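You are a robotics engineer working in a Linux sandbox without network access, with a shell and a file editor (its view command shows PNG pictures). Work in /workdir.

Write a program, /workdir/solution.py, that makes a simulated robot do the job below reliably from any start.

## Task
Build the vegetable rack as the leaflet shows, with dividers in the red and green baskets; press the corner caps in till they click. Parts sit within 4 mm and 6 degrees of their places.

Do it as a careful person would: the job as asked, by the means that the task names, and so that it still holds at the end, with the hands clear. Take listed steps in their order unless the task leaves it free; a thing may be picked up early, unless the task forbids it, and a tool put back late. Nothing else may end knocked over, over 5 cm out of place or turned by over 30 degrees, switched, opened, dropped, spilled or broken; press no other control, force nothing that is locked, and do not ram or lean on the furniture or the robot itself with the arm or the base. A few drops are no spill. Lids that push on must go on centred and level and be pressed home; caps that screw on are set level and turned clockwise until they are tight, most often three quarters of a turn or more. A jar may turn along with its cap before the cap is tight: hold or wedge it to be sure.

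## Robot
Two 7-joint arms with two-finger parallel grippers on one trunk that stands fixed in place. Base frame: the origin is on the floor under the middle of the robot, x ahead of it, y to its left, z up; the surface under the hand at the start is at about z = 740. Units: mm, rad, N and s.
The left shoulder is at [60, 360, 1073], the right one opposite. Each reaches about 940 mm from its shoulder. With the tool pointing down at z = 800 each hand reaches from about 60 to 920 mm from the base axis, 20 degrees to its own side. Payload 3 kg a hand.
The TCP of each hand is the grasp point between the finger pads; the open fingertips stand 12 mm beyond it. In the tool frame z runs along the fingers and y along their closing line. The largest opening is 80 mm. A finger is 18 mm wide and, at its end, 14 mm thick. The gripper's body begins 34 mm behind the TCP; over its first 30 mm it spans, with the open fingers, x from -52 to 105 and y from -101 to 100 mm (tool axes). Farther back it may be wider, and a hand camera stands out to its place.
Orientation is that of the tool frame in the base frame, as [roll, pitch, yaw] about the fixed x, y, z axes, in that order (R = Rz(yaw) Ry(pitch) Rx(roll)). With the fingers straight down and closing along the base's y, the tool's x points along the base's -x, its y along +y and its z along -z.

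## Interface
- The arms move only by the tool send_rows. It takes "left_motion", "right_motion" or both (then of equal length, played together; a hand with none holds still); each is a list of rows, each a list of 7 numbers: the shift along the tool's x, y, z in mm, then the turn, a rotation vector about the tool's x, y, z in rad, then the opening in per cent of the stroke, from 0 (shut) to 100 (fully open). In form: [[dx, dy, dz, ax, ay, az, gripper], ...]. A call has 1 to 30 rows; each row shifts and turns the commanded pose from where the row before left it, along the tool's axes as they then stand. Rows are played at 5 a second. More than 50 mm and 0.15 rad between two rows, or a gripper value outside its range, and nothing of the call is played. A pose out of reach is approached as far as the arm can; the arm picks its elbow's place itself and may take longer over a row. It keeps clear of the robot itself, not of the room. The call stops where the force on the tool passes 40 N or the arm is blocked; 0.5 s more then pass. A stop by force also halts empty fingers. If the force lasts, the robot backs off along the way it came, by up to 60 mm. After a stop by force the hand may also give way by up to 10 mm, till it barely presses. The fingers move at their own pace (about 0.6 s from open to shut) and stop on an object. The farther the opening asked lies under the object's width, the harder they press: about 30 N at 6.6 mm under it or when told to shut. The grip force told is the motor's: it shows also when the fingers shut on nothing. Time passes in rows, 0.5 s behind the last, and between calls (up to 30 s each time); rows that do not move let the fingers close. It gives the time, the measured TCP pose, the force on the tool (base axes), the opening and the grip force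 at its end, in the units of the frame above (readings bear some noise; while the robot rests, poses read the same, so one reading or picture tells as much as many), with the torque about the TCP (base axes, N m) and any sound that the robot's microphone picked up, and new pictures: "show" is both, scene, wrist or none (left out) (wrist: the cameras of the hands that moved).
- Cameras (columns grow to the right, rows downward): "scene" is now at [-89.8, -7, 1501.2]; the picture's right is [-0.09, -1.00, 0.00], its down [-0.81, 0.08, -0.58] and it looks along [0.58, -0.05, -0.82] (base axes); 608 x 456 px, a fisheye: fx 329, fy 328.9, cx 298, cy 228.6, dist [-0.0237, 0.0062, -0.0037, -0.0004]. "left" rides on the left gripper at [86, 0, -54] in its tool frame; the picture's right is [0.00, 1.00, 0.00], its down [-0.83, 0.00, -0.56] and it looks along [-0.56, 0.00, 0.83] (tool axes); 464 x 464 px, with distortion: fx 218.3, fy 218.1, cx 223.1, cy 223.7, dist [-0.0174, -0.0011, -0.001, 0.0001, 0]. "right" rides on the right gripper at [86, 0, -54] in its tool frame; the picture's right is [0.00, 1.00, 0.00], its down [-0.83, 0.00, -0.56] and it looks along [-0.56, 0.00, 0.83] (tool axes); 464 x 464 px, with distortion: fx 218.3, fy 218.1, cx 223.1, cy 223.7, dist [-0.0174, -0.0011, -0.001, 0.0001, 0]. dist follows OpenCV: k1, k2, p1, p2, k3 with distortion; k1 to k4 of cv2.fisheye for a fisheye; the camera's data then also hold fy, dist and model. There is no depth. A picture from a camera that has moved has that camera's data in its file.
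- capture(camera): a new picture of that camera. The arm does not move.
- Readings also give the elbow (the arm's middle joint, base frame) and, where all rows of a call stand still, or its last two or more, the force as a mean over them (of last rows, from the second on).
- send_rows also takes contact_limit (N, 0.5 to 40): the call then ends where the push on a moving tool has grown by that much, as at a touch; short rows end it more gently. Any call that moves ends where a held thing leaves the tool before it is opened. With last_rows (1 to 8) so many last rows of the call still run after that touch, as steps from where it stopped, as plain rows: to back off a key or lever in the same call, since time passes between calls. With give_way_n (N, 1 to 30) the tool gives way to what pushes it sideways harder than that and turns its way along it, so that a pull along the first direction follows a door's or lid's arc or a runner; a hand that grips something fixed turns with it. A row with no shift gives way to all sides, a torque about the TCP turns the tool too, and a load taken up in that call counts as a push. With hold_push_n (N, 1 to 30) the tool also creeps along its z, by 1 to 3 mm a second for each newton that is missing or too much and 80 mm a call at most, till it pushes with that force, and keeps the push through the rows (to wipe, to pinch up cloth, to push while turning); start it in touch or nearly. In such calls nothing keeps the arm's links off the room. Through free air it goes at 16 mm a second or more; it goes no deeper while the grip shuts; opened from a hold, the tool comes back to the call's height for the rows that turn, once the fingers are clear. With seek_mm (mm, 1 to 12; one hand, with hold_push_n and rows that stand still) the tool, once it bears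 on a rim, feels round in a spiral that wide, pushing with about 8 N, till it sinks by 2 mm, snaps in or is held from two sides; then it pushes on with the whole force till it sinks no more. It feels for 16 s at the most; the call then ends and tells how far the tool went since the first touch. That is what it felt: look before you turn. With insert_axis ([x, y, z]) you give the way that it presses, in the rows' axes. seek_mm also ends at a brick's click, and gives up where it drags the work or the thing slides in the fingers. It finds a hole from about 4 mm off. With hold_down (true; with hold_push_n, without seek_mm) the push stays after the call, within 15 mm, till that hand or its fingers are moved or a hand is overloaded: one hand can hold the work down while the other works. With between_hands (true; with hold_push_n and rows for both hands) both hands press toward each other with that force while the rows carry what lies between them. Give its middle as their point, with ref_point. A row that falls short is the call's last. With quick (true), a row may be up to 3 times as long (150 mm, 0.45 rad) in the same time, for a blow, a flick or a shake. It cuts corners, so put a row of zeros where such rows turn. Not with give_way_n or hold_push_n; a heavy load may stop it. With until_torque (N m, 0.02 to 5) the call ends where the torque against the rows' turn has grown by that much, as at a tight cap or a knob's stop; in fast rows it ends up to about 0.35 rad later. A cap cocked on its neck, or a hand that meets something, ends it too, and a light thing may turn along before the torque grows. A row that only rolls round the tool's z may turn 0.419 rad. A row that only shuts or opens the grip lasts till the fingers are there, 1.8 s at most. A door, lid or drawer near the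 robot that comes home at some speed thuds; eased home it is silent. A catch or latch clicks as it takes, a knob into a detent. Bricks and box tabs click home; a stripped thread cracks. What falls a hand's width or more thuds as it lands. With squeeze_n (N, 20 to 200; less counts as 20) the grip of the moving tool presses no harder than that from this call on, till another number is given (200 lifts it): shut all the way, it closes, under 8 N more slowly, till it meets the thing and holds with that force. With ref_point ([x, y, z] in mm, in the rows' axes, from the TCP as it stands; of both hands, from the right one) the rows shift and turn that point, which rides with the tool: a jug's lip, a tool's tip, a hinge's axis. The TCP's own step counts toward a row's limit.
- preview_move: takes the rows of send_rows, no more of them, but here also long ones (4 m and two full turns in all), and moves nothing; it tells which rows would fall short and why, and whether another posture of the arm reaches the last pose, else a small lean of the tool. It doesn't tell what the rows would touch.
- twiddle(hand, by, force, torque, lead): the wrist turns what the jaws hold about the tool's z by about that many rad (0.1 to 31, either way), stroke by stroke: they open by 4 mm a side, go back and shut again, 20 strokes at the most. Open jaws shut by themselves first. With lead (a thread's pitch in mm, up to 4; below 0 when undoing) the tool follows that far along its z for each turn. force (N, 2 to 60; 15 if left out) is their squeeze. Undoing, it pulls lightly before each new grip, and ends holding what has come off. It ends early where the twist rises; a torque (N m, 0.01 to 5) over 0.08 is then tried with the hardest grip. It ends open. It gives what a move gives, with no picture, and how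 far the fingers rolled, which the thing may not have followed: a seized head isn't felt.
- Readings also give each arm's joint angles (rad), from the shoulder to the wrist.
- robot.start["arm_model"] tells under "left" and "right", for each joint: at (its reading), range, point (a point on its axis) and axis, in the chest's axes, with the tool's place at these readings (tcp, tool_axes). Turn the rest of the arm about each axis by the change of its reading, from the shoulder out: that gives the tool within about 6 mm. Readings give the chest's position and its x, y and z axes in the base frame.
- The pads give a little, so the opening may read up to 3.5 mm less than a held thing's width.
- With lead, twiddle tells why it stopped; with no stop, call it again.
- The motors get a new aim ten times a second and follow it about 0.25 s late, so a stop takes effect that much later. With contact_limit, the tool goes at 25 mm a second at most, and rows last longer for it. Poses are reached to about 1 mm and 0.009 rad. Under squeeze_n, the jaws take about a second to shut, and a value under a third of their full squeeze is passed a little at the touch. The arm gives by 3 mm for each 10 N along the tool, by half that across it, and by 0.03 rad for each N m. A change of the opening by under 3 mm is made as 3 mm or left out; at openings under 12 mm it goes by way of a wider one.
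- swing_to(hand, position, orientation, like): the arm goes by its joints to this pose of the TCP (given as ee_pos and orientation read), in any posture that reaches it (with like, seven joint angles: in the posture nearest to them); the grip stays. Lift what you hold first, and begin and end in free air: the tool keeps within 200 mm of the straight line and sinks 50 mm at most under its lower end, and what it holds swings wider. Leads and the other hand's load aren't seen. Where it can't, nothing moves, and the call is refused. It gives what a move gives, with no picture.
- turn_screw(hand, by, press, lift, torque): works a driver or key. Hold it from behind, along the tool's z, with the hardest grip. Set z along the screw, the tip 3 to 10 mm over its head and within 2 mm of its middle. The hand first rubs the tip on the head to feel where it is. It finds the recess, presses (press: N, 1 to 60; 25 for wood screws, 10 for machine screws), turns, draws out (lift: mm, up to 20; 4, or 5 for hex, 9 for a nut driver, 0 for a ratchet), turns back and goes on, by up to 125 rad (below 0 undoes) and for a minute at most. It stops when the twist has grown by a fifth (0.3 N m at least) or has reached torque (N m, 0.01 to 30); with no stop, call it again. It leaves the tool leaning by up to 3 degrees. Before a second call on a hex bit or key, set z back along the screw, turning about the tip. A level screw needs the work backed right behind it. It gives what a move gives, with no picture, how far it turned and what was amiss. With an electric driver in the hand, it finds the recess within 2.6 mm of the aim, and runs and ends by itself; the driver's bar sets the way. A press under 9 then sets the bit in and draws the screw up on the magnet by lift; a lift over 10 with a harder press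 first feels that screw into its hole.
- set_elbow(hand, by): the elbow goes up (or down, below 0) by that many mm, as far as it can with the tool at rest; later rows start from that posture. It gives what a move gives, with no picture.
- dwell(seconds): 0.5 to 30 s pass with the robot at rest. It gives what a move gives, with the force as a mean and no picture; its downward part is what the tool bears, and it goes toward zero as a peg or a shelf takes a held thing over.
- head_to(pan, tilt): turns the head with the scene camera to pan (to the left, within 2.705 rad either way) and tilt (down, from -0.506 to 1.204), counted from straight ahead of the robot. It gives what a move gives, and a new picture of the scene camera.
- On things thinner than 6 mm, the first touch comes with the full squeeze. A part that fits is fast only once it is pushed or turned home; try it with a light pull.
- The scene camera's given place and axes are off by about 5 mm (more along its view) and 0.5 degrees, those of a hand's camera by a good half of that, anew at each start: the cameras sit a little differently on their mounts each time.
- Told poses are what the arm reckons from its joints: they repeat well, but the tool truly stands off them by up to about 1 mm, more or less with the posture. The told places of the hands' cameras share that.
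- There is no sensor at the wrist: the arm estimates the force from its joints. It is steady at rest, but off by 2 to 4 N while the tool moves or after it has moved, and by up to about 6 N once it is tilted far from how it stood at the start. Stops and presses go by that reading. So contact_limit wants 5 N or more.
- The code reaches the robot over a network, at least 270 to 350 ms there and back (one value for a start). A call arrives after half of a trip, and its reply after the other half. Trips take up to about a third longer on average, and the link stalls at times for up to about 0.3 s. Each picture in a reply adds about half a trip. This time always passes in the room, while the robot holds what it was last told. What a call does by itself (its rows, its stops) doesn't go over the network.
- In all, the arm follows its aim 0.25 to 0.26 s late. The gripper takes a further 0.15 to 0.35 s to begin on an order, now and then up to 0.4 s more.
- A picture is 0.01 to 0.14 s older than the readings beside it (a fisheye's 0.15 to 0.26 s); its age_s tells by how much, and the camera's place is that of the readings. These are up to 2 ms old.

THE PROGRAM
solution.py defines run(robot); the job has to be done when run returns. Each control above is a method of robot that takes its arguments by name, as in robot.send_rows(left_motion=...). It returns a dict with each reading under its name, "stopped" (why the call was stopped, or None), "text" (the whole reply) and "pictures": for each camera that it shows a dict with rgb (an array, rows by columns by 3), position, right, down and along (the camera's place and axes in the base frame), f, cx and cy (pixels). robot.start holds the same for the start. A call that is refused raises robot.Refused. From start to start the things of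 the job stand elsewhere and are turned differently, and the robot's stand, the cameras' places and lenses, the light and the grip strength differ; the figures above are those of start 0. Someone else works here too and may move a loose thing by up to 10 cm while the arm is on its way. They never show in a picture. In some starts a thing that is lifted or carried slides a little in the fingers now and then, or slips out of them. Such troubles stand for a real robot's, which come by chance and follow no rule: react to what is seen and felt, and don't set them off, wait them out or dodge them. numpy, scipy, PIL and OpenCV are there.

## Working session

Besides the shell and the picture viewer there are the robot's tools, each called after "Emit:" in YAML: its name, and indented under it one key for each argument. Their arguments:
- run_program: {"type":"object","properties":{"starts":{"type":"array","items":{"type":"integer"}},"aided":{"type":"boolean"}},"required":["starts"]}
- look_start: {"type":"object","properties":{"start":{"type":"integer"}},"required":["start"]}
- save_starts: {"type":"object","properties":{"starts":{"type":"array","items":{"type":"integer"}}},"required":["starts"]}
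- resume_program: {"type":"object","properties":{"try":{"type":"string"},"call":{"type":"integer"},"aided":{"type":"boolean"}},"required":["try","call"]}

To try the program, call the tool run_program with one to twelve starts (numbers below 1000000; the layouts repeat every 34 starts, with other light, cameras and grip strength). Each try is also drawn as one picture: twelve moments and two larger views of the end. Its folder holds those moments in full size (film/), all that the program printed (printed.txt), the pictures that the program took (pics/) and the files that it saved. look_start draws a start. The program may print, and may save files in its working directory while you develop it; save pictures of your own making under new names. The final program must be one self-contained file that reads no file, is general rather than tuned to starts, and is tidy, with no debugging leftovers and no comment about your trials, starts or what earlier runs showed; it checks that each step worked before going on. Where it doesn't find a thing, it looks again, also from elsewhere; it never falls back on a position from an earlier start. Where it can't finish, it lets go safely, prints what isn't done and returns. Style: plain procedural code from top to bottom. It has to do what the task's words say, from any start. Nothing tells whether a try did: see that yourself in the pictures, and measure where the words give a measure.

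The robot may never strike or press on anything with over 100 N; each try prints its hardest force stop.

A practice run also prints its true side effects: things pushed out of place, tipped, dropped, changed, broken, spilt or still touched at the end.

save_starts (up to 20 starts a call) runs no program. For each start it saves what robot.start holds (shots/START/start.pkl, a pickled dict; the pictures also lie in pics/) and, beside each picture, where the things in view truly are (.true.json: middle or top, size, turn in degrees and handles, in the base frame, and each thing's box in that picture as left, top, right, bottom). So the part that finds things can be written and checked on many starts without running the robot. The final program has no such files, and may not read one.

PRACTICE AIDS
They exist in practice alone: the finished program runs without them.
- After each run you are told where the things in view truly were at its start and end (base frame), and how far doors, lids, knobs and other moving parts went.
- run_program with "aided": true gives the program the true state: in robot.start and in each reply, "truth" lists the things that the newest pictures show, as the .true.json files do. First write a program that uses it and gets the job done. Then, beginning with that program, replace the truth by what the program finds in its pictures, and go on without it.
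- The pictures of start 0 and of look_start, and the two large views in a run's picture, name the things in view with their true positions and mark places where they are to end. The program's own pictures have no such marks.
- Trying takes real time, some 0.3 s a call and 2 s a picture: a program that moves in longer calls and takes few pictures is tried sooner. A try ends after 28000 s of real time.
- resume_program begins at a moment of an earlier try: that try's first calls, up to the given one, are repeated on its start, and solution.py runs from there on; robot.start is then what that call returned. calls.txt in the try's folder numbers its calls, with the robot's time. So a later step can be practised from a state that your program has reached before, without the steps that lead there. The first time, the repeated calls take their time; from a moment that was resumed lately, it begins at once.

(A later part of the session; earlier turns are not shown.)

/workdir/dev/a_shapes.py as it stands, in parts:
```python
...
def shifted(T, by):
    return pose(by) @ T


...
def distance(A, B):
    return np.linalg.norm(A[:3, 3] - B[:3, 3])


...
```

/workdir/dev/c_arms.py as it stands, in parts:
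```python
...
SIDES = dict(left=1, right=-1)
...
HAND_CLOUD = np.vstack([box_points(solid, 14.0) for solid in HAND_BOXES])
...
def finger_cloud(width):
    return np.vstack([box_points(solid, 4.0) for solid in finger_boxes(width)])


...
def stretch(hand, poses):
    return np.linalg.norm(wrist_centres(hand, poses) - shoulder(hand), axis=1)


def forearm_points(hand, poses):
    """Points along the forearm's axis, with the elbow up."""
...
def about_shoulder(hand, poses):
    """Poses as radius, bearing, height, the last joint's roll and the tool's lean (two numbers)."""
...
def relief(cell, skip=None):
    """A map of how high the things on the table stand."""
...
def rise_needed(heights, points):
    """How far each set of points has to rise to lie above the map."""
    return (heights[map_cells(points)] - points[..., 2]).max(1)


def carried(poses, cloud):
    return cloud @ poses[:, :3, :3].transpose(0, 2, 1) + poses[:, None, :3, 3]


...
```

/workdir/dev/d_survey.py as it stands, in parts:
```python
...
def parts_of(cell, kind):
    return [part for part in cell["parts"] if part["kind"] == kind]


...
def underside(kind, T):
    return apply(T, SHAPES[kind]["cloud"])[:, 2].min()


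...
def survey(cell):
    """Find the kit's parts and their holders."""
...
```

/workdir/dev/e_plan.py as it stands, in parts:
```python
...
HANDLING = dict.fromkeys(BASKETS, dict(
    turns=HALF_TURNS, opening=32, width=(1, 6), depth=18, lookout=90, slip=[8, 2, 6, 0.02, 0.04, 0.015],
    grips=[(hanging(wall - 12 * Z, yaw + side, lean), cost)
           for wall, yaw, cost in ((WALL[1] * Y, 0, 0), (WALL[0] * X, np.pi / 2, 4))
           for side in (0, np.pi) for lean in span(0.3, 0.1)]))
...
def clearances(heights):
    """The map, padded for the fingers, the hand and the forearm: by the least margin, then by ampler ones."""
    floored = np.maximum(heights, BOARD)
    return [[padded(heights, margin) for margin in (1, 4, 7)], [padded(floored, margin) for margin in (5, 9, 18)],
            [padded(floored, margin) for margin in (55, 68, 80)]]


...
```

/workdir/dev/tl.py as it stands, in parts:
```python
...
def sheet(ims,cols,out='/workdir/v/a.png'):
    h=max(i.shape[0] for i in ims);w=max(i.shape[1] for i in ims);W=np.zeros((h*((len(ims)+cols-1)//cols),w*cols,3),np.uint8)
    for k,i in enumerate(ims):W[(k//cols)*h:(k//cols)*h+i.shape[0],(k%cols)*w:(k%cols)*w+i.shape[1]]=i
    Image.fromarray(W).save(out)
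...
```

Emit:
run_program:
  starts: [0,3,12,20]
  aided: true

```text
start 0: the program ran to its end; ended at 597 s after 288 calls; force stops 0; side effects: none; picture: runs/010_start0/film.png
truly, at the start (base frame, mm): yellow rack basket middle [520.0, 195.0, 777.0], turned -90.0 degrees; green rack basket middle [558.0, -379.0, 777.0], turned -152.0 degrees; rack post middle [385.0, 70.0, 800.0], turned -90.0 degrees; rack post middle [385.0, 135.0, 800.0], turned -90.0 degrees; rack post middle [315.0, 70.0, 800.0], turned -90.0 degrees; rack post middle [315.0, 135.0, 800.0], turned -90.0 degrees; rack post middle [385.0, -230.0, 800.0], turned -90.0 degrees; rack post middle [385.0, -295.0, 800.0], turned -90.0 degrees; rack post middle [315.0, -230.0, 800.0], turned -90.0 degrees; rack post middle [315.0, -295.0, 800.0], turned -90.0 degrees; basket divider middle [350.0, -5.0, 780.0], turned -90.0 degrees; basket divider middle [350.0, -55.0, 780.0], turned -90.0 degrees; basket divider middle [350.0, -105.0, 780.0], turned -90.0 degrees; basket divider middle [350.0, -155.0, 780.0], turned -90.0 degrees; corner cap middle [384.0, 305.0, 765.0], turned 124.0 degrees; corner cap middle [276.0, 280.0, 765.0], turned -112.0 degrees
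truly, at the end (base frame, mm): yellow rack basket middle [521.0, -80.0, 895.0], turned -90.0 degrees; green rack basket middle [522.0, -80.0, 1005.0], turned -90.0 degrees; rack post middle [579.0, 23.0, 840.0], turned -105.0 degrees; rack post middle [462.0, 23.0, 840.0], turned -105.0 degrees; rack post middle [579.0, -183.0, 950.0], turned -120.0 degrees; rack post middle [463.0, -183.0, 950.0], turned -135.0 degrees; rack post middle [579.0, -183.0, 840.0], turned -89.0 degrees; rack post middle [463.0, -183.0, 840.0], turned -90.0 degrees; rack post middle [579.0, 23.0, 950.0], turned -59.0 degrees; rack post middle [463.0, 23.0, 950.0], turned -59.0 degrees; basket divider middle [523.0, -45.0, 1012.0], turned -90.0 degrees; basket divider middle [520.0, -44.0, 792.0], turned -90.0 degrees; basket divider middle [520.0, -116.0, 792.0], turned -90.0 degrees; basket divider middle [522.0, -117.0, 1012.0], turned -90.0 degrees; corner cap middle [580.0, -184.0, 1032.0], turned 79.0 degrees; corner cap middle [464.0, -183.0, 1032.0], turned -82.0 degrees
The rack is built. 4

start 3: the program ran to its end; ended at 414 s after 187 calls; force stops 0; side effects: none; picture: runs/010_start3/film.png
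truly, at the start (base frame, mm): yellow rack basket middle [855.0, 355.0, 777.0], turned -85.0 degrees; green rack basket middle [874.0, -264.0, 777.0], turned 136.0 degrees; rack post middle [685.0, 170.0, 800.0], turned -90.0 degrees; rack post middle [685.0, 235.0, 800.0], turned -90.0 degrees; rack post middle [615.0, 170.0, 800.0], turned -90.0 degrees; rack post middle [615.0, 235.0, 800.0], turned -90.0 degrees; rack post middle [685.0, -130.0, 800.0], turned -90.0 degrees; rack post middle [685.0, -195.0, 800.0], turned -90.0 degrees; rack post middle [615.0, -130.0, 800.0], turned -90.0 degrees; rack post middle [615.0, -195.0, 800.0], turned -90.0 degrees; basket divider middle [650.0, 95.0, 780.0], turned -90.0 degrees; basket divider middle [650.0, 45.0, 780.0], turned -90.0 degrees; basket divider middle [650.0, -5.0, 780.0], turned -90.0 degrees; basket divider middle [650.0, -55.0, 780.0], turned -90.0 degrees; corner cap middle [739.0, 398.0, 765.0], turned 149.0 degrees; corner cap middle [640.0, 375.0, 765.0], turned 36.0 degrees
truly, at the end (base frame, mm): yellow rack basket middle [820.0, 21.0, 895.0], turned -90.0 degrees; green rack basket middle [874.0, -264.0, 777.0], turned 136.0 degrees; rack post middle [879.0, 123.0, 950.0], turned -90.0 degrees; rack post middle [762.0, 123.0, 840.0], turned -105.0 degrees; rack post middle [762.0, 124.0, 950.0], turned -90.0 degrees; rack post middle [878.0, 123.0, 840.0], turned -75.0 degrees; rack post middle [878.0, -82.0, 950.0], turned -105.0 degrees; rack post middle [762.0, -83.0, 840.0], turned -90.0 degrees; rack post middle [762.0, -82.0, 950.0], turned -90.0 degrees; rack post middle [878.0, -83.0, 840.0], turned -90.0 degrees; basket divider middle [650.0, 95.0, 780.0], turned -90.0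 degrees; basket divider middle [819.0, 56.0, 792.0], turned -90.0 degrees; basket divider middle [819.0, -15.0, 792.0], turned 90.0 degrees; basket divider middle [650.0, -55.0, 780.0], turned -90.0 degrees; corner cap middle [640.0, 375.0, 765.0], turned 36.0 degrees; corner cap middle [597.0, -364.0, 765.0], turned -23.0 degrees
Stopped, as no grip gets a green basket to its place.

start 12: the program ran to its end; ended at 173 s after 67 calls; force stops 0; side effects: none; picture: runs/010_start12/film.png
truly, at the start (base frame, mm): yellow rack basket middle [670.0, 245.0, 777.0], turned -90.0 degrees; green rack basket middle [666.0, -391.0, 777.0], turned -102.0 degrees; rack post middle [535.0, 120.0, 800.0], turned -90.0 degrees; rack post middle [535.0, 185.0, 800.0], turned -90.0 degrees; rack post middle [465.0, 120.0, 800.0], turned -90.0 degrees; rack post middle [465.0, 185.0, 800.0], turned -90.0 degrees; rack post middle [535.0, -180.0, 800.0], turned -90.0 degrees; rack post middle [535.0, -245.0, 800.0], turned -90.0 degrees; rack post middle [465.0, -180.0, 800.0], turned -90.0 degrees; rack post middle [465.0, -245.0, 800.0], turned -90.0 degrees; basket divider middle [500.0, 45.0, 780.0], turned -90.0 degrees; basket divider middle [500.0, -5.0, 780.0], turned -90.0 degrees; basket divider middle [500.0, -55.0, 780.0], turned -90.0 degrees; basket divider middle [500.0, -105.0, 780.0], turned -90.0 degrees; corner cap middle [405.0, 318.0, 753.0], turned 61.0 degrees; corner cap middle [575.0, 82.0, 765.0], turned 179.0 degrees
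truly, at the end (base frame, mm): yellow rack basket middle [670.0, 245.0, 777.0], turned -90.0 degrees; green rack basket middle [666.0, -391.0, 777.0], turned -102.0 degrees; rack post middle [535.0, 120.0, 800.0], turned -90.0 degrees; rack post middle [535.0, 185.0, 800.0], turned -90.0 degrees; rack post middle [465.0, 120.0, 800.0], turned -90.0 degrees; rack post middle [728.0, -133.0, 840.0], turned -121.0 degrees; rack post middle [535.0, -180.0, 800.0], turned -90.0 degrees; rack post middle [535.0, -245.0, 800.0], turned -90.0 degrees; rack post middle [465.0, -180.0, 800.0], turned -90.0 degrees; rack post middle [465.0, -245.0, 800.0], turned -90.0 degrees; basket divider middle [500.0, 45.0, 780.0], turned -90.0 degrees; basket divider middle [671.0, 6.0, 792.0], turned -90.0 degrees; basket divider middle [671.0, -66.0, 792.0], turned -90.0 degrees; basket divider middle [500.0, -105.0, 780.0], turned -90.0 degrees; corner cap middle [405.0, 318.0, 753.0], turned 61.0 degrees; corner cap middle [575.0, 82.0, 765.0], turned 179.0 degrees
Stopped, as no grip gets a cap to its place.

start 20: the program ran to its end; ended at 587 s after 300 calls; force stops 0; side effects: none; picture: runs/010_start20/film.png
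truly, at the start (base frame, mm): yellow rack basket middle [554.0, 350.0, 777.0], turned 98.0 degrees; green rack basket middle [611.0, -319.0, 777.0], turned 48.0 degrees; rack post middle [435.0, 170.0, 800.0], turned -90.0 degrees; rack post middle [435.0, 235.0, 800.0], turned -90.0 degrees; rack post middle [365.0, 170.0, 800.0], turned -90.0 degrees; rack post middle [365.0, 235.0, 800.0], turned -90.0 degrees; rack post middle [435.0, -130.0, 800.0], turned -90.0 degrees; rack post middle [435.0, -195.0, 800.0], turned -90.0 degrees; rack post middle [365.0, -130.0, 800.0], turned -90.0 degrees; rack post middle [365.0, -195.0, 800.0], turned -90.0 degrees; basket divider middle [400.0, 95.0, 780.0], turned -90.0 degrees; basket divider middle [400.0, 45.0, 780.0], turned -90.0 degrees; basket divider middle [400.0, -5.0, 780.0], turned -90.0 degrees; basket divider middle [400.0, -55.0, 780.0], turned -90.0 degrees; corner cap middle [334.0, 285.0, 765.0], turned 159.0 degrees; corner cap middle [305.0, 338.0, 751.0], turned -54.0 degrees
truly, at the end (base frame, mm): yellow rack basket middle [571.0, 20.0, 895.0], turned 90.0 degrees; green rack basket middle [572.0, 20.0, 1005.0], turned 90.0 degrees; rack post middle [629.0, -83.0, 840.0], turned -105.0 degrees; rack post middle [513.0, 123.0, 840.0], turned -90.0 degrees; rack post middle [513.0, -83.0, 840.0], turned -91.0 degrees; rack post middle [629.0, 123.0, 840.0], turned -90.0 degrees; rack post middle [514.0, -83.0, 950.0], turned 30.0 degrees; rack post middle [630.0, 123.0, 950.0], turned -60.0 degrees; rack post middle [514.0, 123.0, 950.0], turned -59.0 degrees; basket divider middle [572.0, 57.0, 1012.0], turned -90.0 degrees; basket divider middle [570.0, 57.0, 792.0], turned -90.0 degrees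; basket divider middle [570.0, -15.0, 792.0], turned -90.0 degrees; basket divider middle [573.0, -16.0, 1012.0], turned -90.0 degrees; corner cap middle [630.0, -83.0, 1032.0], turned 114.0 degrees; corner cap middle [305.0, 338.0, 751.0], turned -54.0 degrees; corner cap middle [514.0, -83.0, 1032.0], turned -177.0 degrees
Stopped, as no grip gets a cap to its place.
```

```bash
cd /workdir/runs && grep -E "^[A-Z]|^cpu" 010_start0/log.txt | cut -c1-150 | sed 's/  */ /g'
```

```text
CAL left 0.91 [518.11 -84.83 810.28]
CAL left 0.96 [518.77 -83.88 810.04]
CAL left 0.96 [516.37 -78.87 809.85]
CAL right 0.9 [522.73 -80.48 808.2 ]
CAL right 0.95 [522.4 -80.02 808.19]
CAL right 0.94 [518.92 -76.11 807.83]
FIND yellow 0.79 [519.47 194.84 801.95] 1.0 True True
FIND yellow 0.53 [519.25 170.93 802.36] 1.0 True True
FIND green 0.79 [ 558.17 -378.9 801.51] 1.0 True True
FIND green 0.55 [ 537.32 -390.08 801.58] 1.0 True True
FIND divider 0.92 [ 349.25 -105.71 779.65] 1.0 True True
FIND divider 0.91 [ 349.44 -155.52 779.88] 1.0 True True
FIND divider 0.9 [348.55 -55.71 779.61] 1.0 True True
FIND divider 0.87 [348.43 -5.52 779.71] 1.0 True True
FIND divider 0.45 [ 374.86 -105.48 780.05] 1.0 True True
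FIND post 0.85 [314.85 134.37 800.06] 1.0 True True
FIND post 0.84 [ 314.45 -295.79 799.95] 1.0 True True
FIND post 0.82 [ 384.98 -295.42 799.95] 1.0 True True
FIND post 0.81 [ 384.65 -230.17 799.98] 1.0 True True
FIND post 0.81 [384.77 69.72 800.01] 1.0 True True
FIND post 0.81 [ 314.03 -231.02 800.05] 1.0 True True
FIND post 0.8 [384.66 134.89 800.02] 1.0 True True
FIND post 0.77 [314.84 68.74 799.9 ] 1.0 True True
FIND post 0.32 [ 226.6 -358.84 800.01] 1.0 True True
FIND cap 0.84 [275.06 279.6 764.01] 1.0 True True
FIND cap 0.84 [ 308.05 -442.97 763.96] 1.0 True True
FIND cap 0.76 [ 256.45 -184.29 751.84] 1.0 True True
FIND cap 0.73 [383.25 304.59 764.09] 1.0 True True
FIND cap 0.73 [ 226.48 -493.64 764.48] 0.0 True True
PLAN divider right 2.1 [ 349.25 -105.71 779.65] [ 518.98 -116.12 792. ] [0.72 0. 0. 0.48 0. 0. ]
PRE divider 0.97 [ 0.02 0.96 -0.05] | err [-0.73 0.25 -0.4 ] tilt 0/0
HELD divider 0.95 [ 0.39 -0.37 0.02] [ 0. 0. -0.] | err [-0.64 0.1 -2.02] tilt 0/0
RACK red 0.93 [-0.29 0.23 0.31] 0.0 
DOWN divider (0, 0) True -1.5
HOME divider 0.99 [-0.17 0.07 -0.28] [-0. -0. 0.] | err [-0.48 0.18 -0.28] tilt 0/0
PLAN divider right 1.6 [348.55 -55.71 779.61] [518.21 -43.29 792. ] [ 0.81 0. 0. 0.6 -0. -0. ]
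PRE divider 0.96 [0.49 0.95 0.1 ] | err [-0.96 0.24 -0.29] tilt 0/0
HELD divider 0.98 [ 0.43 -0.19 0.1 ] [ 0. 0. -0.] | err [-1.03 0.74 -0.8 ] tilt 0/0
RACK red 0.92 [0.61 0.12 0.1 ] -0.0 
DOWN divider (0, 0) True -1.1
HOME divider 0.96 [-0.31 0.18 -0.31] [-0. -0. 0.] | err [-1.48 1.01 -0.32] tilt 0/0
BOXED [0.78 0.78 1.71 1.71 0.75 0.75 0.2 0.2 ]
PLAN post right 1.1 [ 384.65 -230.17 799.98] [ 577.73 -182.1 840. ] [-0.4 0. -0. -0.46 0. -0. ]
PRE post 0.85 [-0.46 -0.09 -0.04] | err [-0.8 -0.26 -0.06] tilt 0/0
HELD post 0.84 [-0.38 0.07 -1.39] [-0. 0.01 0. ] | err [-0.94 1.01 0.89] tilt 1/1
RACK red 0.9 [-0.75 -0.41 0.25] 0.001 
DOWN post (0, 0) True 0.2
HOME post 0.75 [ 0.27 -0.03 0.22] [0. 0. 0.] | err [-1.65 0.52 0.21] tilt 0/0
BOXED [0.78 0.78 1.71 1.71 0.75 0.75 0.2 0.2 ]
PLAN post right 1.5 [ 384.98 -295.42 799.95] [ 461.08 -183.31 840. ] [-0.59 -0.08 0.12 -0.38 -0.06 0.14]
PRE post 0.85 [-0.68 0.65 -0.01] | err [-0.7 0.23 -0.06] tilt 0/0
HELD post 0.78 [ 0.34 0.44 -0.4 ] [-0. 0.01 -0. ] | err [-1. 0.17 1.04] tilt 1/1
RACK red 0.87 [0.19 0.67 0.06] 0.001 
DOWN post (0, 0) True 0.7
HOME post 0.92 [ 0.34 -0.42 -0.11] [0. 0. 0.] | err [-1.29 -0.12 -0.11] tilt 0/0
BOXED [0.78 0.78 1.71 1.71 0.75 0.75 0.2 0.2 ]
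PLAN post right 1.6 [384.77 69.72 800.01] [575.64 24.27 840. ] [-0.39 0. -0. -0.42 0. -0. ]
PRE post 0.84 [-1.24 0.57 0.02] | err [-1.47 0.29 0.03] tilt 0/0
HELD post 0.82 [-0.21 0.86 -0.12] [-0.01 0.01 -0. ] | err [-1.23 0.45 0.52] tilt 1/1
RACK red 0.96 [ 1.11 -0.79 -0.05] 0.0 
DOWN post (0, 0) True 0.2
HOME post 0.63 [ 0.1 0.29 -0.31] [-0. 0. 0.] | err [-1.14 0.77 -0.32] tilt 0/0
BOXED [0.78 0.78 1.71 1.71 0.75 0.75 0.2 0.2 ]
PLAN post right 1.8 [384.66 134.89 800.02] [460.7 22.48 840. ] [-0.32 0. -0. -0.29 0. -0. ]
PRE post 0.84 [-1.04 0.53 0.02] | err [-1.39 0.43 0.03] tilt 0/0
HELD post 0.83 [-0.13 0.22 -0.39] [ 0. 0.01 -0. ] | err [-0.7 0.87 -0.21] tilt 1/0
RACK red 0.96 [0.14 0.77 0.09] -0.001 
DOWN post (0, 0) True -0.3
HOME post 0.82 [-0.59 -0.08 0.29] [-0. -0. 0.] | err [-1.63 0.4 0.29] tilt 0/0
PLAN yellow right 0.7 [519.47 194.84 801.95] [519.75 -79.23 920. ] [-0.62 -0. 0. -0.96 0. -0. ]
PRE yellow 0.91 [-0.83 0.9 0.5 ] | err [-1.36 0.78 0.45] tilt 0/0
HELD yellow 0.93 [-0.62 1.04 0.82] [-0. -0. -0.01] | err [-1.01 0.63 0.21] tilt 0/0
RACK red 0.0 [0. 0. 0.] 0.0 
DOWN yellow (0, 0) True -0.6
HOME yellow 0.91 [-0.22 0.31 0.26] [-0. 0. -0.] | err [-1.55 0.55 0.25] tilt 0/0
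BOXED [0.78 0.78 1.71 1.71 0.75 0.75 0.2 0.2 ]
PLAN post right 1.6 [314.84 68.74 799.9 ] [ 578.54 -181.78 950. ] [-0.27 0. 0. -0.46 0. -0. ]
PRE post 0.83 [-1.31 1.13 0.06] | err [-1.47 -0.14 -0.03] tilt 0/0
HELD post 0.79 [-0.27 -0.13 -0.5 ] [0. 0.01 0. ] | err [-1.18 0.33 -0.1 ] tilt 0/0
RACK yellow 0.89 [-0.81 -0.94 -0.16] -0.0 | err [-2.05 -0.18 -0.16] tilt 0/0
DOWN post (0, 0) True -0.1
HOME post 0.76 [-0.5 0.26 0.15] [-0. -0. 0.] | err [-0.62 0.73 0.15] tilt 0/0
BOXED [0.78 0.78 1.71 1.71 0.75 0.75 0.2 0.2 ]
PLAN post right 1.7 [314.85 134.37 800.06] [ 461.69 -183.59 950. ] [-0.48 0. 0. -0.38 0. -0. ]
PRE post 0.83 [-1.44 1.46 -0.06] | err [-1.59 0.83 0. ] tilt 0/0
HELD post 0.89 [0.22 0.22 0.36] [0. 0.01 0. ] | err [-0.36 1.36 -0.06] tilt 1/1
RACK yellow 0.89 [0.19 1.22 0.3 ] -0.001 | err [-1.85 1.04 0.29] tilt 0/0
DOWN post (0, 0) True -0.2
HOME post 0.84 [0.04 0.17 0.04] [-0. 0. 0.] | err [-1.08 0.78 0.03] tilt 0/0
BOXED [0.78 0.78 1.71 1.71 0.75 0.75 0.2 0.2 ]
PLAN post left 2.4 [ 314.03 -231.02 800.05] [576.49 24.4 950. ] [-0.41 0. 0. -0.46 -0. -0. ]
PRE post 0.84 [ 1.1 0.55 -0.04] | err [ 0.13 -0.47 0.01] tilt 0/0
HELD post 0.93 [-0.51 -0.51 -0.52] [0. 0.01 0. ] | err [ 0.05 -0.34 -0.38] tilt 1/1
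RACK yellow 0.95 [ 1.78 -1.57 0.09] -0.002 | err [-0.08 -0.53 0.09] tilt 0/0
DOWN post (0, 0) True 0.1
HOME post 0.89 [ 0.25 -0.15 -0.04] [ 0. 0. -0.] | err [-0.24 -0.28 -0.04] tilt 0/0
BOXED [0.78 0.78 1.71 1.71 0.75 0.75 0.2 0.2 ]
PLAN post left 2.0 [ 314.45 -295.79 799.95] [462.47 22.22 950. ] [-0.37 0. -0. -0.34 -0. -0. ]
PRE post 0.85 [ 0.76 0.55 -0.05] | err [ 0.21 -0.24 -0.1 ] tilt 0/0
HELD post 0.89 [-0.22 -0.04 0.14] [0. 0.01 0. ] | err [ 0.41 -0.18 0.56] tilt 1/0
RACK yellow 0.89 [0.32 0.5 0.17] -0.002 | err [ 0.23 -0.03 0.17] tilt 0/0
DOWN post (0, 0) True 0.4
HOME post 0.87 [-0.48 -0.33 -0.01] [ 0. -0. 0.] | err [-0.27 -0.7 -0.01] tilt 0/0
PLAN green right 0.7 [ 558.17 -378.9 801.51] [ 521.24 -80.03 1030. ] [-0.64 0. 0. -1.09 0. -0. ]
PRE green 0.87 [-1.03 0.55 0.82] | err [-0.8 0.66 0.33] tilt 0/0
HELD green 0.9 [ 0.81 0.61 -0.21] [ 0. -0.01 -0. ] | err [-0.94 0.35 0.27] tilt 1/1
RACK yellow 0.0 [0. 0. 0.] 0.0 | err [ 0.24 -0.03 -0. ] tilt 0/0
DOWN green (0, 0) True 0.4
HOME green 0.88 [ 0.06 0.99 -0.24] [ 0. -0.01 0. ] | err [-0.81 0.23 -0.24] tilt 0/0
PLAN divider right 0.4 [ 349.44 -155.52 779.88] [ 521.33 -116.33 1012. ] [ 0.61 0. -0. 0.48 -0. -0. ]
PRE divider 0.98 [-0.28 0.89 0.05] | err [-0.83 0.36 -0.06] tilt 0/0
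HELD divider 0.96 [ 0.4 -0.31 -0.03] [-0. 0.01 -0. ] | err [-1.46 0.58 -0.17] tilt 0/0
RACK green 0.88 [-1. 0.43 -0.03] 0.004 | err [-0.78 0.41 -0.03] tilt 0/0
DOWN divider (0, 0) True -0.2
HOME divider 0.94 [0.4 0.12 0.2 ] [-0. 0. 0.] | err [-1.14 0.22 0.2 ] tilt 0/0
PLAN divider right 0.7 [348.43 -5.52 779.71] [ 520.01 -43.3 1012. ] [ 0.88 -0. -0. 0.6 -0. -0. ]
PRE divider 0.97 [ 0.78 0.14 -0.1 ] | err [-0.78 -0.39 -0.39] tilt 0/0
HELD divider 0.94 [ 0.55 -0.36 -0.18] [ 0. 0.01 -0. ] | err [-1.75 0.61 -0.31] tilt 1/1
RACK green 0.87 [ 0.27 -0.19 0.05] 0.001 | err [-0.49 0.2 0.04] tilt 0/0
DOWN divider (0, 0) True -0.1
HOME divider 0.93 [ 1.01 -0.73 0.32] [ 0. 0.01 -0. ] | err [-1.72 -0.21 0.32] tilt 0/0
PLAN cap right 0.7 [383.25 304.59 764.09] [ 579.21 -182.39 1030. ] [-0.45 0. 0. -0.46 0. -0. ]
PRE cap 0.8 [-0.6 0.68 0.01] | err [-1.35 0.28 0.59] tilt 0/0
HELD cap 0.86 [-0.21 0.09 -0.72] [-0. 0.01 0. ] | err [0.05 0.21 0.22] tilt 1/0
RACK green 0.87 [-0.28 -0.3 -0.03] 0.0 | err [-1.77 -0.11 -0.04] tilt 0/0
DOWN cap (0, 0) True 0.1
PUSH -0.2 1
HOME cap 0.92 [ 0.07 0.13 -0.61] [-0. -0. 0.] | err [ 0.09 1.36 -1.11] tilt 0/0
PLAN cap right 1.0 [275.06 279.6 764.01] [ 462.96 -183.5 1030. ] [-0.32 0. -0. -1.69 0. 0. ]
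PRE cap 0.82 [-0.79 0.8 -0. ] | err [-1.74 0.4 0.51] tilt 0/0
HELD cap 0.8 [-0.27 0.57 -0.39] [0. 0.02 0. ] | err [-0.76 -0.05 0.59] tilt 1/0
RACK green 0.88 [-0.27 -0.05 0.1 ] -0.0 | err [-1.03 0.85 0.1 ] tilt 0/0
DOWN cap (0, 0) True 0.3
PUSH -0.0 2
HOME cap 0.86 [0.23 0.29 0.14] [-0. 0. -0.] | err [-1.28 0.83 -0.36] tilt 0/0
PLAN cap left 1.5 [ 256.45 -184.29 751.84] [ 577.24 23.26 1030. ] [-0.35 0. -0. -0.46 -0. -0. ]
PRE cap 0.81 [ 0.68 0.95 -0.11] | err [-206.88 0.66 -278.77] tilt 0/0
HELD cap 0.89 [-1.29 -0.3 -0.34] [-0. 0.02 -0. ] | err [ -2.28 205.18 25.33] tilt 1/0
RACK green 0.86 [ 2.32 -1.31 -0.15] 0.002 | err [ 0.26 -0.41 -0.15] tilt 0/0
DOWN cap (0, 0) True 0.4
PUSH -0.0 3
HOME cap 0.84 [ 0.3 -0.34 -0.22] [ 0. -0. 0.] | err [ -0.17 204.89 -0.72] tilt 0/0
PLAN cap right 3.4 [ 308.05 -442.97 763.96] [ 463.4 21.05 1030. ] [-0.06 -0.02 0.3 -0.3 -0.09 0.29]
PRE cap 0.84 [ 0.33 1.52 -0.08] | err [-155.62 -257.44 -266.61] tilt 0/0
HELD cap 0.83 [-0.04 0.22 -0.11] [ 0. 0.02 -0. ] | err [ -1.61 205.03 26.47] tilt 1/0
RACK green 0.94 [-0.6 1.43 -0.28] -0.003 | err [-0.35 -0.02 -0.28] tilt 0/0
DOWN cap (0, 0) True -0.7
PUSH -0.8 4
HOME cap 0.9 [ 0.28 -0.1 -0.47] [ 0. 0. -0.] | err [ -0.72 205.9 -0.97] tilt 0/0
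cpu 119.912228658 real 521.1294927597046
```

View /workdir/runs/010_start0/film.png

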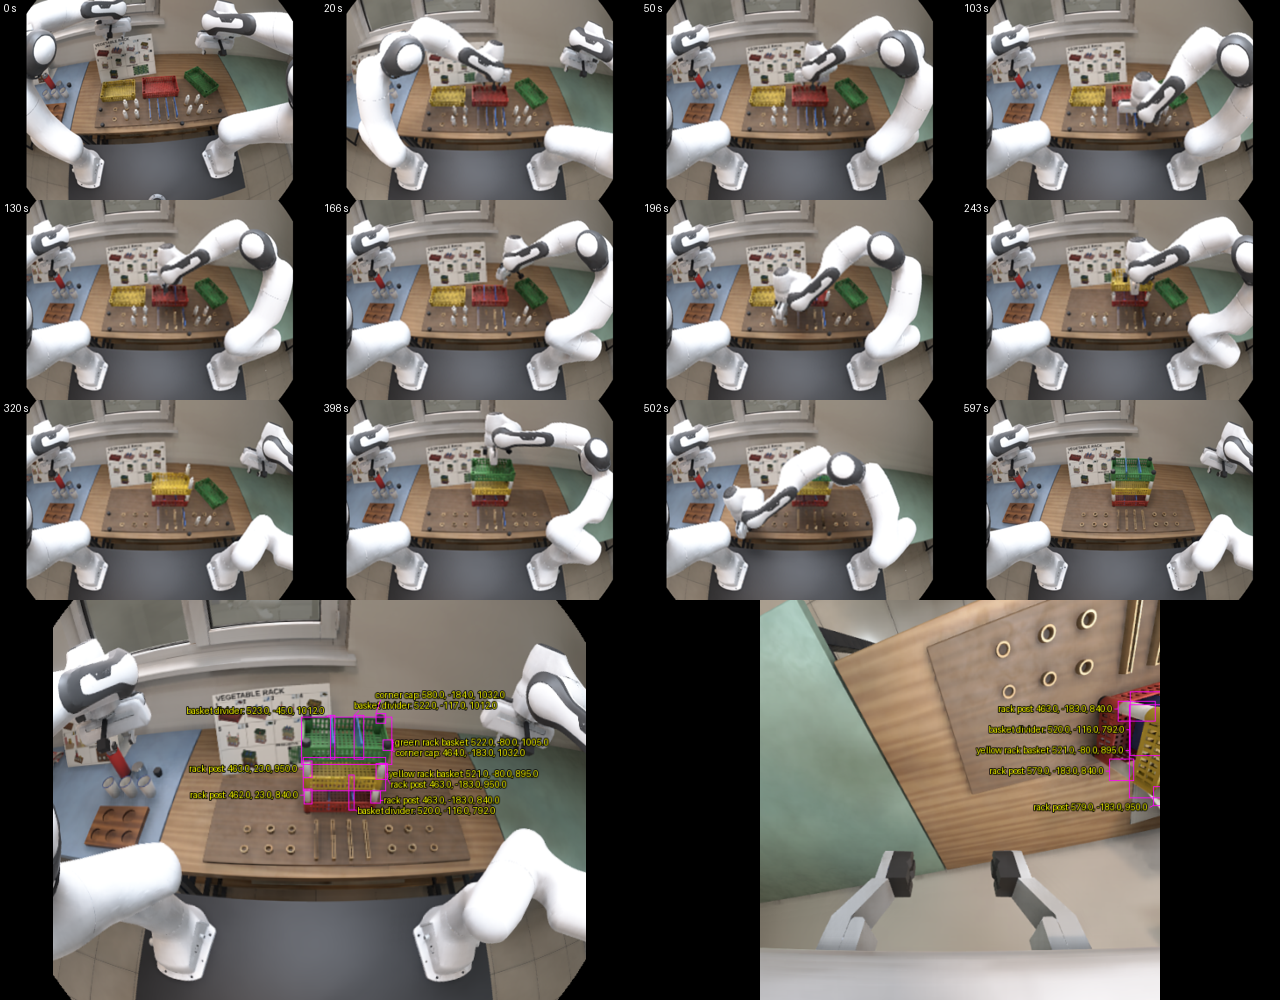

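```bash
cd /workdir/dev && cat > tp.py <<'E'
from tl import *
for f in ('c_arms.py','d_survey.py','e_plan.py','f_job.py'): exec(open('/workdir/dev/'+f).read())
log=lambda *a: None
def load(run):
    S=pickle.load(open(run+'/survey.pkl','rb')); S['fixtures']=S['fixtures'].astype(np.float32); S.update(failed=dict(left=[],right=[]),busy=None); return S
def why(cell,hand,kind,T,headroom,n=6):
    how=HANDLING[kind]; maps=clearances(relief(cell))
    poses=np.array([T@t@g for t in how['turns'] for g,_ in how['grips']])
    _,b,_,roll,*lean=about_shoulder(hand,poses).T; tilt=np.hypot(*lean)
    st=np.maximum(*[abs(stretch(hand,shifted(poses,r*Z))-468) for r in(0,headroom)])
    ok=(tilt<1.6)&(abs(roll+.8)<2.7)&(abs(poses[:,2,1])<.2)
    f=carried(poses,finger_cloud(how['opening']))
    V=np.column_stack([st-244,underside(kind,T)+1-f[...,2].min(1),rise_needed(maps[0][0],f),rise_needed(maps[1][0],carried(poses,HAND_CLOUD)),rise_needed(maps[2][0],forearm_points(hand,poses))])
    order=np.argsort(np.maximum(V,0).sum(1)+1000*~ok+tilt)
    for i in order[:n]: print(hand,'turn',i//len(how['grips']),'grip',i%len(how['grips']),'roll %.2f'%roll[i],'lean',np.array(lean)[:,i],'strain/floor/fing/hand/arm',V[i].round(0))
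def showmap(cell):
    h=relief(cell); im=cv2.applyColorMap(np.clip((h-740)/300*255,0,255).astype(np.uint8),cv2.COLORMAP_JET)[::-1,::-1,::-1]
    return np.ascontiguousarray(im)
E
cat > t16.py <<'E'
from tp import *
c=load('../runs/010_start3'); g=parts_of(c,'green')[0]; m=[showmap(c)]
why(c,'right','green',g['pose'],90,4); why(c,'right','green',shifted(parts_of(c,'red')[0]['pose'],220*Z),42,4)
c=load('../runs/010_start12'); m.append(showmap(c))
for p in parts_of(c,'cap'): print(p['pose'][:3,3])
p=min(parts_of(c,'cap'),key=lambda p:distance(p['pose'],c['parts'][0]['pose']))
for h in SIDES: why(c,h,'cap',p['pose'],35,4)
c=load('../runs/010_start20'); m.append(showmap(c))
p=min(parts_of(c,'cap'),key=lambda p:p['pose'][2,2]); print(p['pose'])
for h in SIDES: why(c,h,'cap',p['pose'],35,4)
m.append(showmap(load('../runs/010_start0')))
sheet(m,2)
E
python3 t16.py; grep -E "^PREV|^BOX" ../runs/010_start{3,12,20}/log.txt | cut -c1-260 | uniq
```

```text
right turn 0 grip 24 roll -0.57 lean [0. 0.] strain/floor/fing/hand/arm [-42. -25. -21. -17. -94.]
right turn 0 grip 3 roll -2.31 lean [0. 0.] strain/floor/fing/hand/arm [ -27.  -25.  -21.  -17. -185.]
right turn 0 grip 10 roll 0.83 lean [0. 0.] strain/floor/fing/hand/arm [ -27.  -25.  -21.  -17. -185.]
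right turn 0 grip 4 roll -2.31 lean [-0.07 -0.07] strain/floor/fing/hand/arm [ -39.  -24.  -20.  -23. -182.]
right turn 1 grip 26 roll -2.80 lean [-0.07 -0.19] strain/floor/fing/hand/arm [ -10.  -23. -239. -236. -302.]
right turn 1 grip 15 roll 0.34 lean [-0.07 -0.19] strain/floor/fing/hand/arm [ -10.  -23. -239. -241. -302.]
right turn 0 grip 1 roll -1.07 lean [ 0.18 -0.1 ] strain/floor/fing/hand/arm [  -5.  -23. -239. -227. -311.]
right turn 1 grip 27 roll -2.80 lean [-0.1  -0.28] strain/floor/fing/hand/arm [ -29.  -23. -239. -229. -289.]
[575.38  82.66 764.13]
[ 409.41 -138.27  751.97]
[405.27 318.55 752.16]
[ 424.64 -275.71  764.09]
left turn 12 grip 7 roll -2.65 lean [-0.  0.] strain/floor/fing/hand/arm [-207.  -13.   11.    1.  -82.]
left turn 0 grip 7 roll 0.49 lean [-0.  0.] strain/floor/fing/hand/arm [-207.  -13.   11.    1.  -82.]
left turn 20 grip 9 roll -0.55 lean [0.16 0.26] strain/floor/fing/hand/arm [-154.  -13.   20.    9.  -98.]
left turn 20 grip 8 roll -0.55 lean [0.08 0.13] strain/floor/fing/hand/arm [-182.  -13.   14.   18.  -92.]
right turn 12 grip 7 roll -2.43 lean [-0.  0.] strain/floor/fing/hand/arm [-114.  -13.   11.    1. -122.]
right turn 0 grip 7 roll 0.71 lean [-0.  0.] strain/floor/fing/hand/arm [-114.  -13.   11.    1. -122.]
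right turn 20 grip 9 roll 1.76 lean [ 0.29 -0.06] strain/floor/fing/hand/arm [-121.  -13.   20.    9. -114.]
right turn 20 grip 8 roll 1.76 lean [ 0.15 -0.03] strain/floor/fing/hand/arm [-119.  -13.   14.   18. -119.]
[[ -0.47   0.01  -0.88 307.73]
 [ -0.    -1.    -0.01 337.66]
 [ -0.88  -0.     0.47 750.97]
 [  0.     0.     0.     1.  ]]
left turn 0 grip 4 roll -3.04 lean [ 0.07 -0.63] strain/floor/fing/hand/arm [  59.   -2. -743.   -6. -113.]
left turn 0 grip 0 roll -3.04 lean [ 0.   -0.03] strain/floor/fing/hand/arm [  64.   -5. -745.  -22. -156.]
left turn 12 grip 14 roll 0.10 lean [ 0.   -0.03] strain/floor/fing/hand/arm [  64.   -5. -745.  -22. -156.]
left turn 0 grip 5 roll -3.04 lean [ 0.08 -0.78] strain/floor/fing/hand/arm [  61.   -2. -743.    4. -155.]
right turn 0 grip 0 roll -1.90 lean [-0.03 -0.01] strain/floor/fing/hand/arm [ -57.   -5. -745.  -22. -157.]
right turn 12 grip 14 roll 1.24 lean [-0.03 -0.01] strain/floor/fing/hand/arm [ -57.   -5. -745.  -22. -157.]
right turn 0 grip 1 roll -1.90 lean [-0.17 -0.06] strain/floor/fing/hand/arm [ -65.   -4. -744.  -25. -151.]
right turn 12 grip 13 roll 1.24 lean [-0.17 -0.06] strain/floor/fing/hand/arm [ -65.   -4. -744.  -25. -151.]
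../runs/010_start3/log.txt:BOXED [0.   0.   0.   0.   0.   0.   0.01 0.01]
../runs/010_start12/log.txt:BOXED [ inf 0.12 0.16 0.16 0.01 0.01 0.03 0.03]
../runs/010_start20/log.txt:BOXED [2.74 0.09 0.74 0.74 1.   1.   0.68 0.68]
../runs/010_start20/log.txt:BOXED [0.28 0.28 0.74 0.74 1.   1.   0.68 0.68]
../runs/010_start20/log.txt:PREVIEW 10 right hand would fall short: row 7, 8, 9, 10 (row 7: the arm would meet the other arm; short by 13.0 mm and 0.035 rad; another posture of the arm reaches the last pose)
../runs/010_start20/log.txt:PREVIEW 11 right hand would fall short: row 9, 10, 11 (row 9: the arm would meet the other arm; short by 39.0 mm and 0.017 rad; another posture of the arm reaches the last pose)
../runs/010_start20/log.txt:PREVIEW 10 right hand would fall short: row 7, 8, 9, 10 (row 7: the arm would meet the other arm; short by 13.0 mm and 0.035 rad; another posture of the arm reaches the last pose)
../runs/010_start20/log.txt:PREVIEW 11 right hand would fall short: row 9, 10, 11 (row 9: the arm would meet the other arm; short by 39.0 mm and 0.017 rad; another posture of the arm reaches the last pose)
../runs/010_start20/log.txt:PREVIEW 10 right hand would fall short: row 8 (row 8: the arm would meet the other arm; short by 11.0 mm and 0.035 rad; another posture of the arm reaches the last pose)
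../runs/010_start20/log.txt:PREVIEW 10 right hand would fall short: row 7, 8, 9, 10 (row 7: the arm would meet the other arm; short by 57.0 mm and 0.122 rad; no clear posture reaches the last pose from here; it does with the tool turned by [0.209, 0.0, 0.157] 
../runs/010_start20/log.txt:PREVIEW 11 right hand would fall short: row 9 (row 9: the arm would meet the other arm; short by 11.0 mm and 0.0 rad; another posture of the arm reaches the last pose)
../runs/010_start20/log.txt:PREVIEW 10 right hand would fall short: row 8 (row 8: the arm would meet the other arm; short by 11.0 mm and 0.035 rad; another posture of the arm reaches the last pose)
../runs/010_start20/log.txt:PREVIEW 11 right hand would fall short: row 9, 10, 11 (row 9: the arm would meet the other arm; short by 39.0 mm and 0.017 rad; another posture of the arm reaches the last pose)
../runs/010_start20/log.txt:PREVIEW 10 right hand would fall short: row 7, 8, 9, 10 (row 7: the arm would meet the other arm; short by 57.0 mm and 0.122 rad; no clear posture reaches the last pose from here; it does with the tool turned by [0.209, 0.0, 0.157] 
../runs/010_start20/log.txt:PREVIEW 10 right hand would fall short: row 8 (row 8: the arm would meet the other arm; short by 11.0 mm and 0.035 rad; another posture of the arm reaches the last pose)
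../runs/010_start20/log.txt:PREVIEW 11 right hand would fall short: row 9 (row 9: the arm would meet the other arm; short by 11.0 mm and 0.0 rad; another posture of the arm reaches the last pose)
../runs/010_start20/log.txt:PREVIEW 10 right hand would fall short: row 7, 8, 9, 10 (row 7: the arm would meet the other arm; short by 57.0 mm and 0.122 rad; no clear posture reaches the last pose from here; it does with the tool turned by [0.209, 0.0, 0.157] 
../runs/010_start20/log.txt:PREVIEW 11 right hand would fall short: row 9, 10, 11 (row 9: the arm would meet the other arm; short by 39.0 mm and 0.017 rad; another posture of the arm reaches the last pose)
../runs/010_start20/log.txt:PREVIEW 10 right hand would fall short: row 8 (row 8: the arm would meet the other arm; short by 11.0 mm and 0.035 rad; another posture of the arm reaches the last pose)
```

View /workdir/v/a.png

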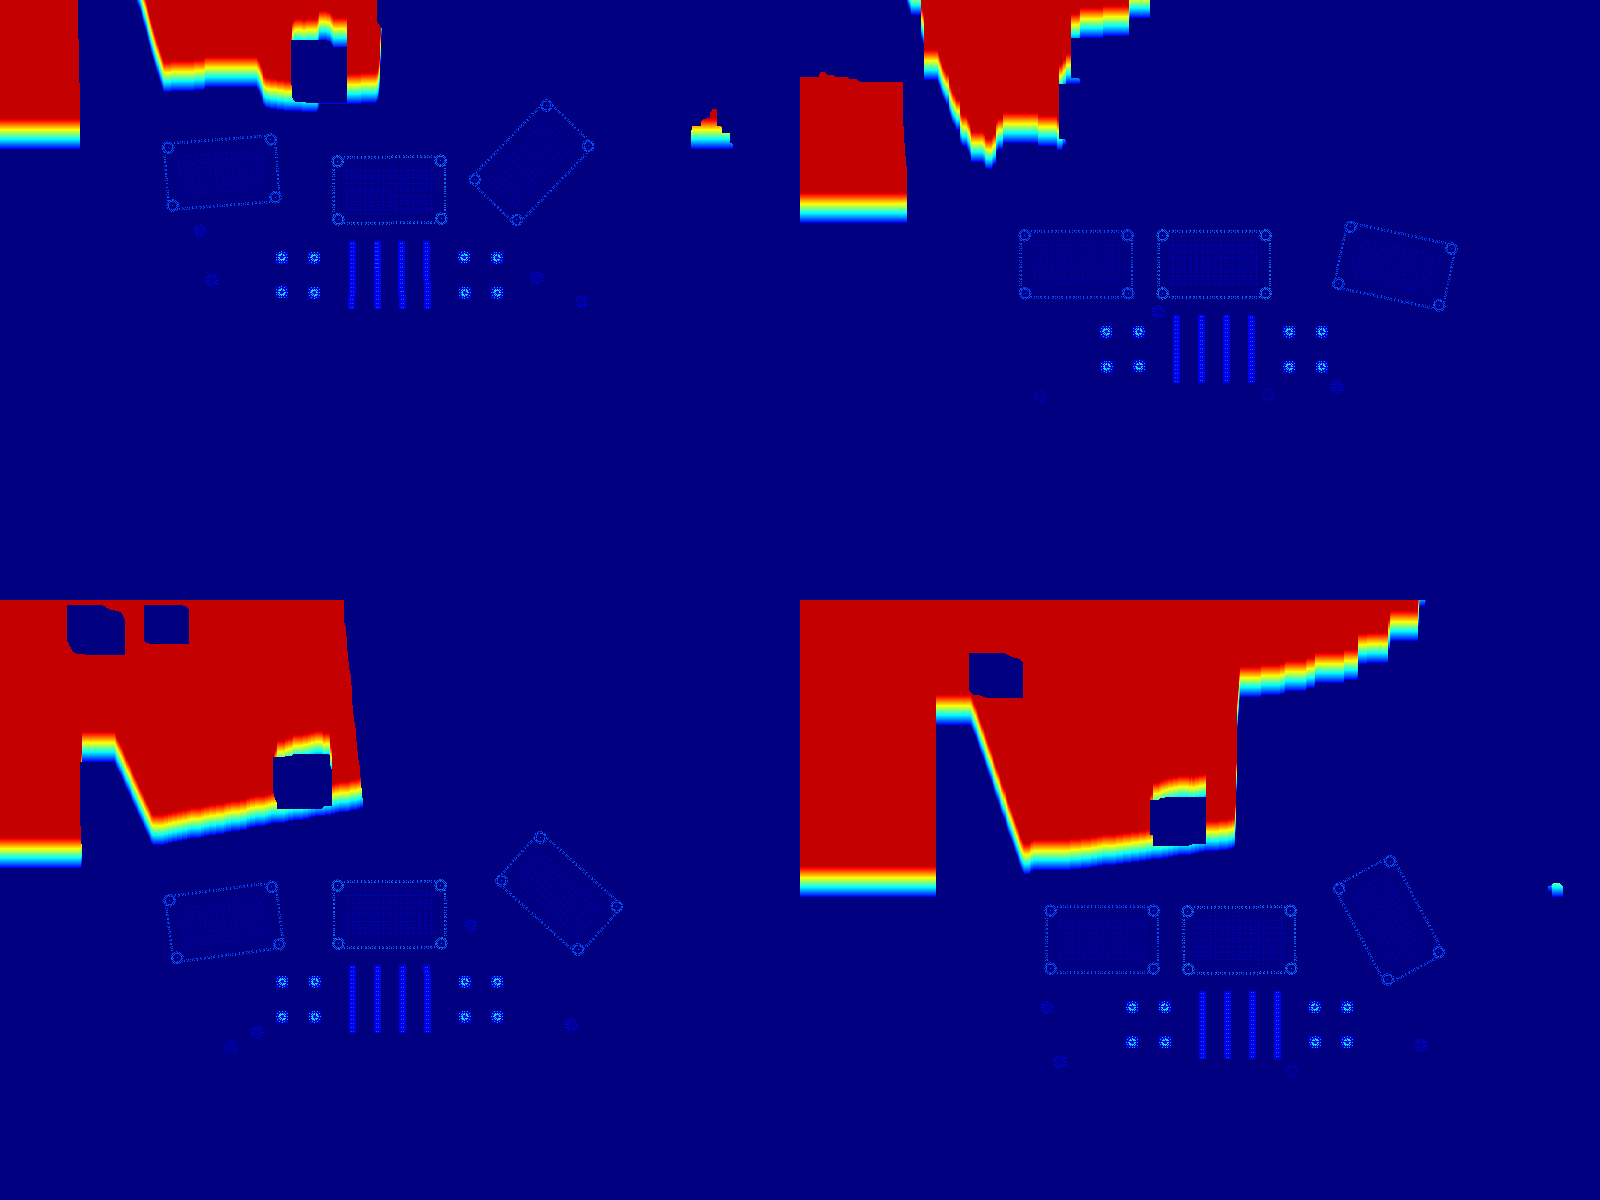

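```bash
cd /workdir && cat > solution.py <<'E'
def run(robot):
    robot.head_to(pan=1.2, tilt=0.45)
    robot.head_to(pan=-1.2, tilt=0.45)
E
```

```text
(no output)
```

Emit:
run_program:
  starts: [3,22]
  aided: true

```text
start 3: the program ran to its end; ended at 5 s after 2 calls; force stops 0; side effects: none; picture: runs/011_start3/film.png
truly, at the start (base frame, mm): yellow rack basket middle [855.0, 355.0, 777.0], turned -85.0 degrees; green rack basket middle [874.0, -264.0, 777.0], turned 136.0 degrees; rack post middle [685.0, 170.0, 800.0], turned -90.0 degrees; rack post middle [685.0, 235.0, 800.0], turned -90.0 degrees; rack post middle [615.0, 170.0, 800.0], turned -90.0 degrees; rack post middle [615.0, 235.0, 800.0], turned -90.0 degrees; rack post middle [685.0, -130.0, 800.0], turned -90.0 degrees; rack post middle [685.0, -195.0, 800.0], turned -90.0 degrees; rack post middle [615.0, -130.0, 800.0], turned -90.0 degrees; rack post middle [615.0, -195.0, 800.0], turned -90.0 degrees; basket divider middle [650.0, 95.0, 780.0], turned -90.0 degrees; basket divider middle [650.0, 45.0, 780.0], turned -90.0 degrees; basket divider middle [650.0, -5.0, 780.0], turned -90.0 degrees; basket divider middle [650.0, -55.0, 780.0], turned -90.0 degrees; corner cap middle [739.0, 398.0, 765.0], turned 149.0 degrees; corner cap middle [640.0, 375.0, 765.0], turned 36.0 degrees
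truly, at the end (base frame, mm): yellow rack basket middle [855.0, 355.0, 777.0], turned -85.0 degrees; green rack basket middle [874.0, -264.0, 777.0], turned 136.0 degrees; rack post middle [685.0, 170.0, 800.0], turned -90.0 degrees; rack post middle [685.0, 235.0, 800.0], turned -90.0 degrees; rack post middle [615.0, 170.0, 800.0], turned -90.0 degrees; rack post middle [615.0, 235.0, 800.0], turned -90.0 degrees; rack post middle [685.0, -130.0, 800.0], turned -90.0 degrees; rack post middle [685.0, -195.0, 800.0], turned -90.0 degrees; rack post middle [615.0, -130.0, 800.0], turned -90.0 degrees; rack post middle [615.0, -195.0, 800.0], turned -90.0 degrees; basket divider middle [650.0, 95.0, 780.0], turned -90.0 degrees; basket divider middle [650.0, 45.0, 780.0], turned -90.0 degrees; basket divider middle [650.0, -5.0, 780.0], turned -90.0 degrees; basket divider middle [650.0, -55.0, 780.0], turned -90.0 degrees; corner cap middle [739.0, 398.0, 765.0], turned 149.0 degrees; corner cap middle [640.0, 375.0, 765.0], turned 36.0 degrees

start 22: the program ran to its end; ended at 6 s after 2 calls; force stops 0; side effects: none; picture: runs/011_start22/film.png
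truly, at the start (base frame, mm): yellow rack basket middle [508.0, 291.0, 777.0], turned -6.0 degrees; green rack basket middle [544.0, -428.0, 777.0], turned 67.0 degrees; rack post middle [385.0, 70.0, 800.0], turned -90.0 degrees; rack post middle [385.0, 135.0, 800.0], turned -90.0 degrees; rack post middle [315.0, 70.0, 800.0], turned -90.0 degrees; rack post middle [315.0, 135.0, 800.0], turned -90.0 degrees; rack post middle [385.0, -230.0, 800.0], turned -90.0 degrees; rack post middle [385.0, -295.0, 800.0], turned -90.0 degrees; rack post middle [315.0, -230.0, 800.0], turned -90.0 degrees; rack post middle [315.0, -295.0, 800.0], turned -90.0 degrees; basket divider middle [350.0, -5.0, 780.0], turned -90.0 degrees; basket divider middle [350.0, -55.0, 780.0], turned -90.0 degrees; basket divider middle [350.0, -105.0, 780.0], turned -90.0 degrees; basket divider middle [350.0, -155.0, 780.0], turned -90.0 degrees; corner cap middle [353.0, 175.0, 765.0], turned -4.0 degrees; corner cap middle [255.0, -112.0, 753.0], turned 158.0 degrees
truly, at the end (base frame, mm): yellow rack basket middle [508.0, 291.0, 777.0], turned -6.0 degrees; green rack basket middle [544.0, -428.0, 777.0], turned 67.0 degrees; rack post middle [385.0, 70.0, 800.0], turned -90.0 degrees; rack post middle [315.0, 70.0, 800.0], turned -90.0 degrees; rack post middle [385.0, -230.0, 800.0], turned -90.0 degrees; rack post middle [385.0, -295.0, 800.0], turned -90.0 degrees; rack post middle [315.0, -230.0, 800.0], turned -90.0 degrees; rack post middle [315.0, -295.0, 800.0], turned -90.0 degrees; basket divider middle [350.0, -5.0, 780.0], turned -90.0 degrees; basket divider middle [350.0, -55.0, 780.0], turned -90.0 degrees; basket divider middle [350.0, -105.0, 780.0], turned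 -90.0 degrees; basket divider middle [350.0, -155.0, 780.0], turned -90.0 degrees; corner cap middle [255.0, -112.0, 753.0], turned 158.0 degrees; corner cap middle [259.0, -231.0, 753.0], turned 150.0 degrees; vegetable rack leaflet middle [797.0, 120.0, 873.0], turned -93.0 degrees; red rack basket middle [520.0, -80.0, 781.0], turned -90.0 degrees
```

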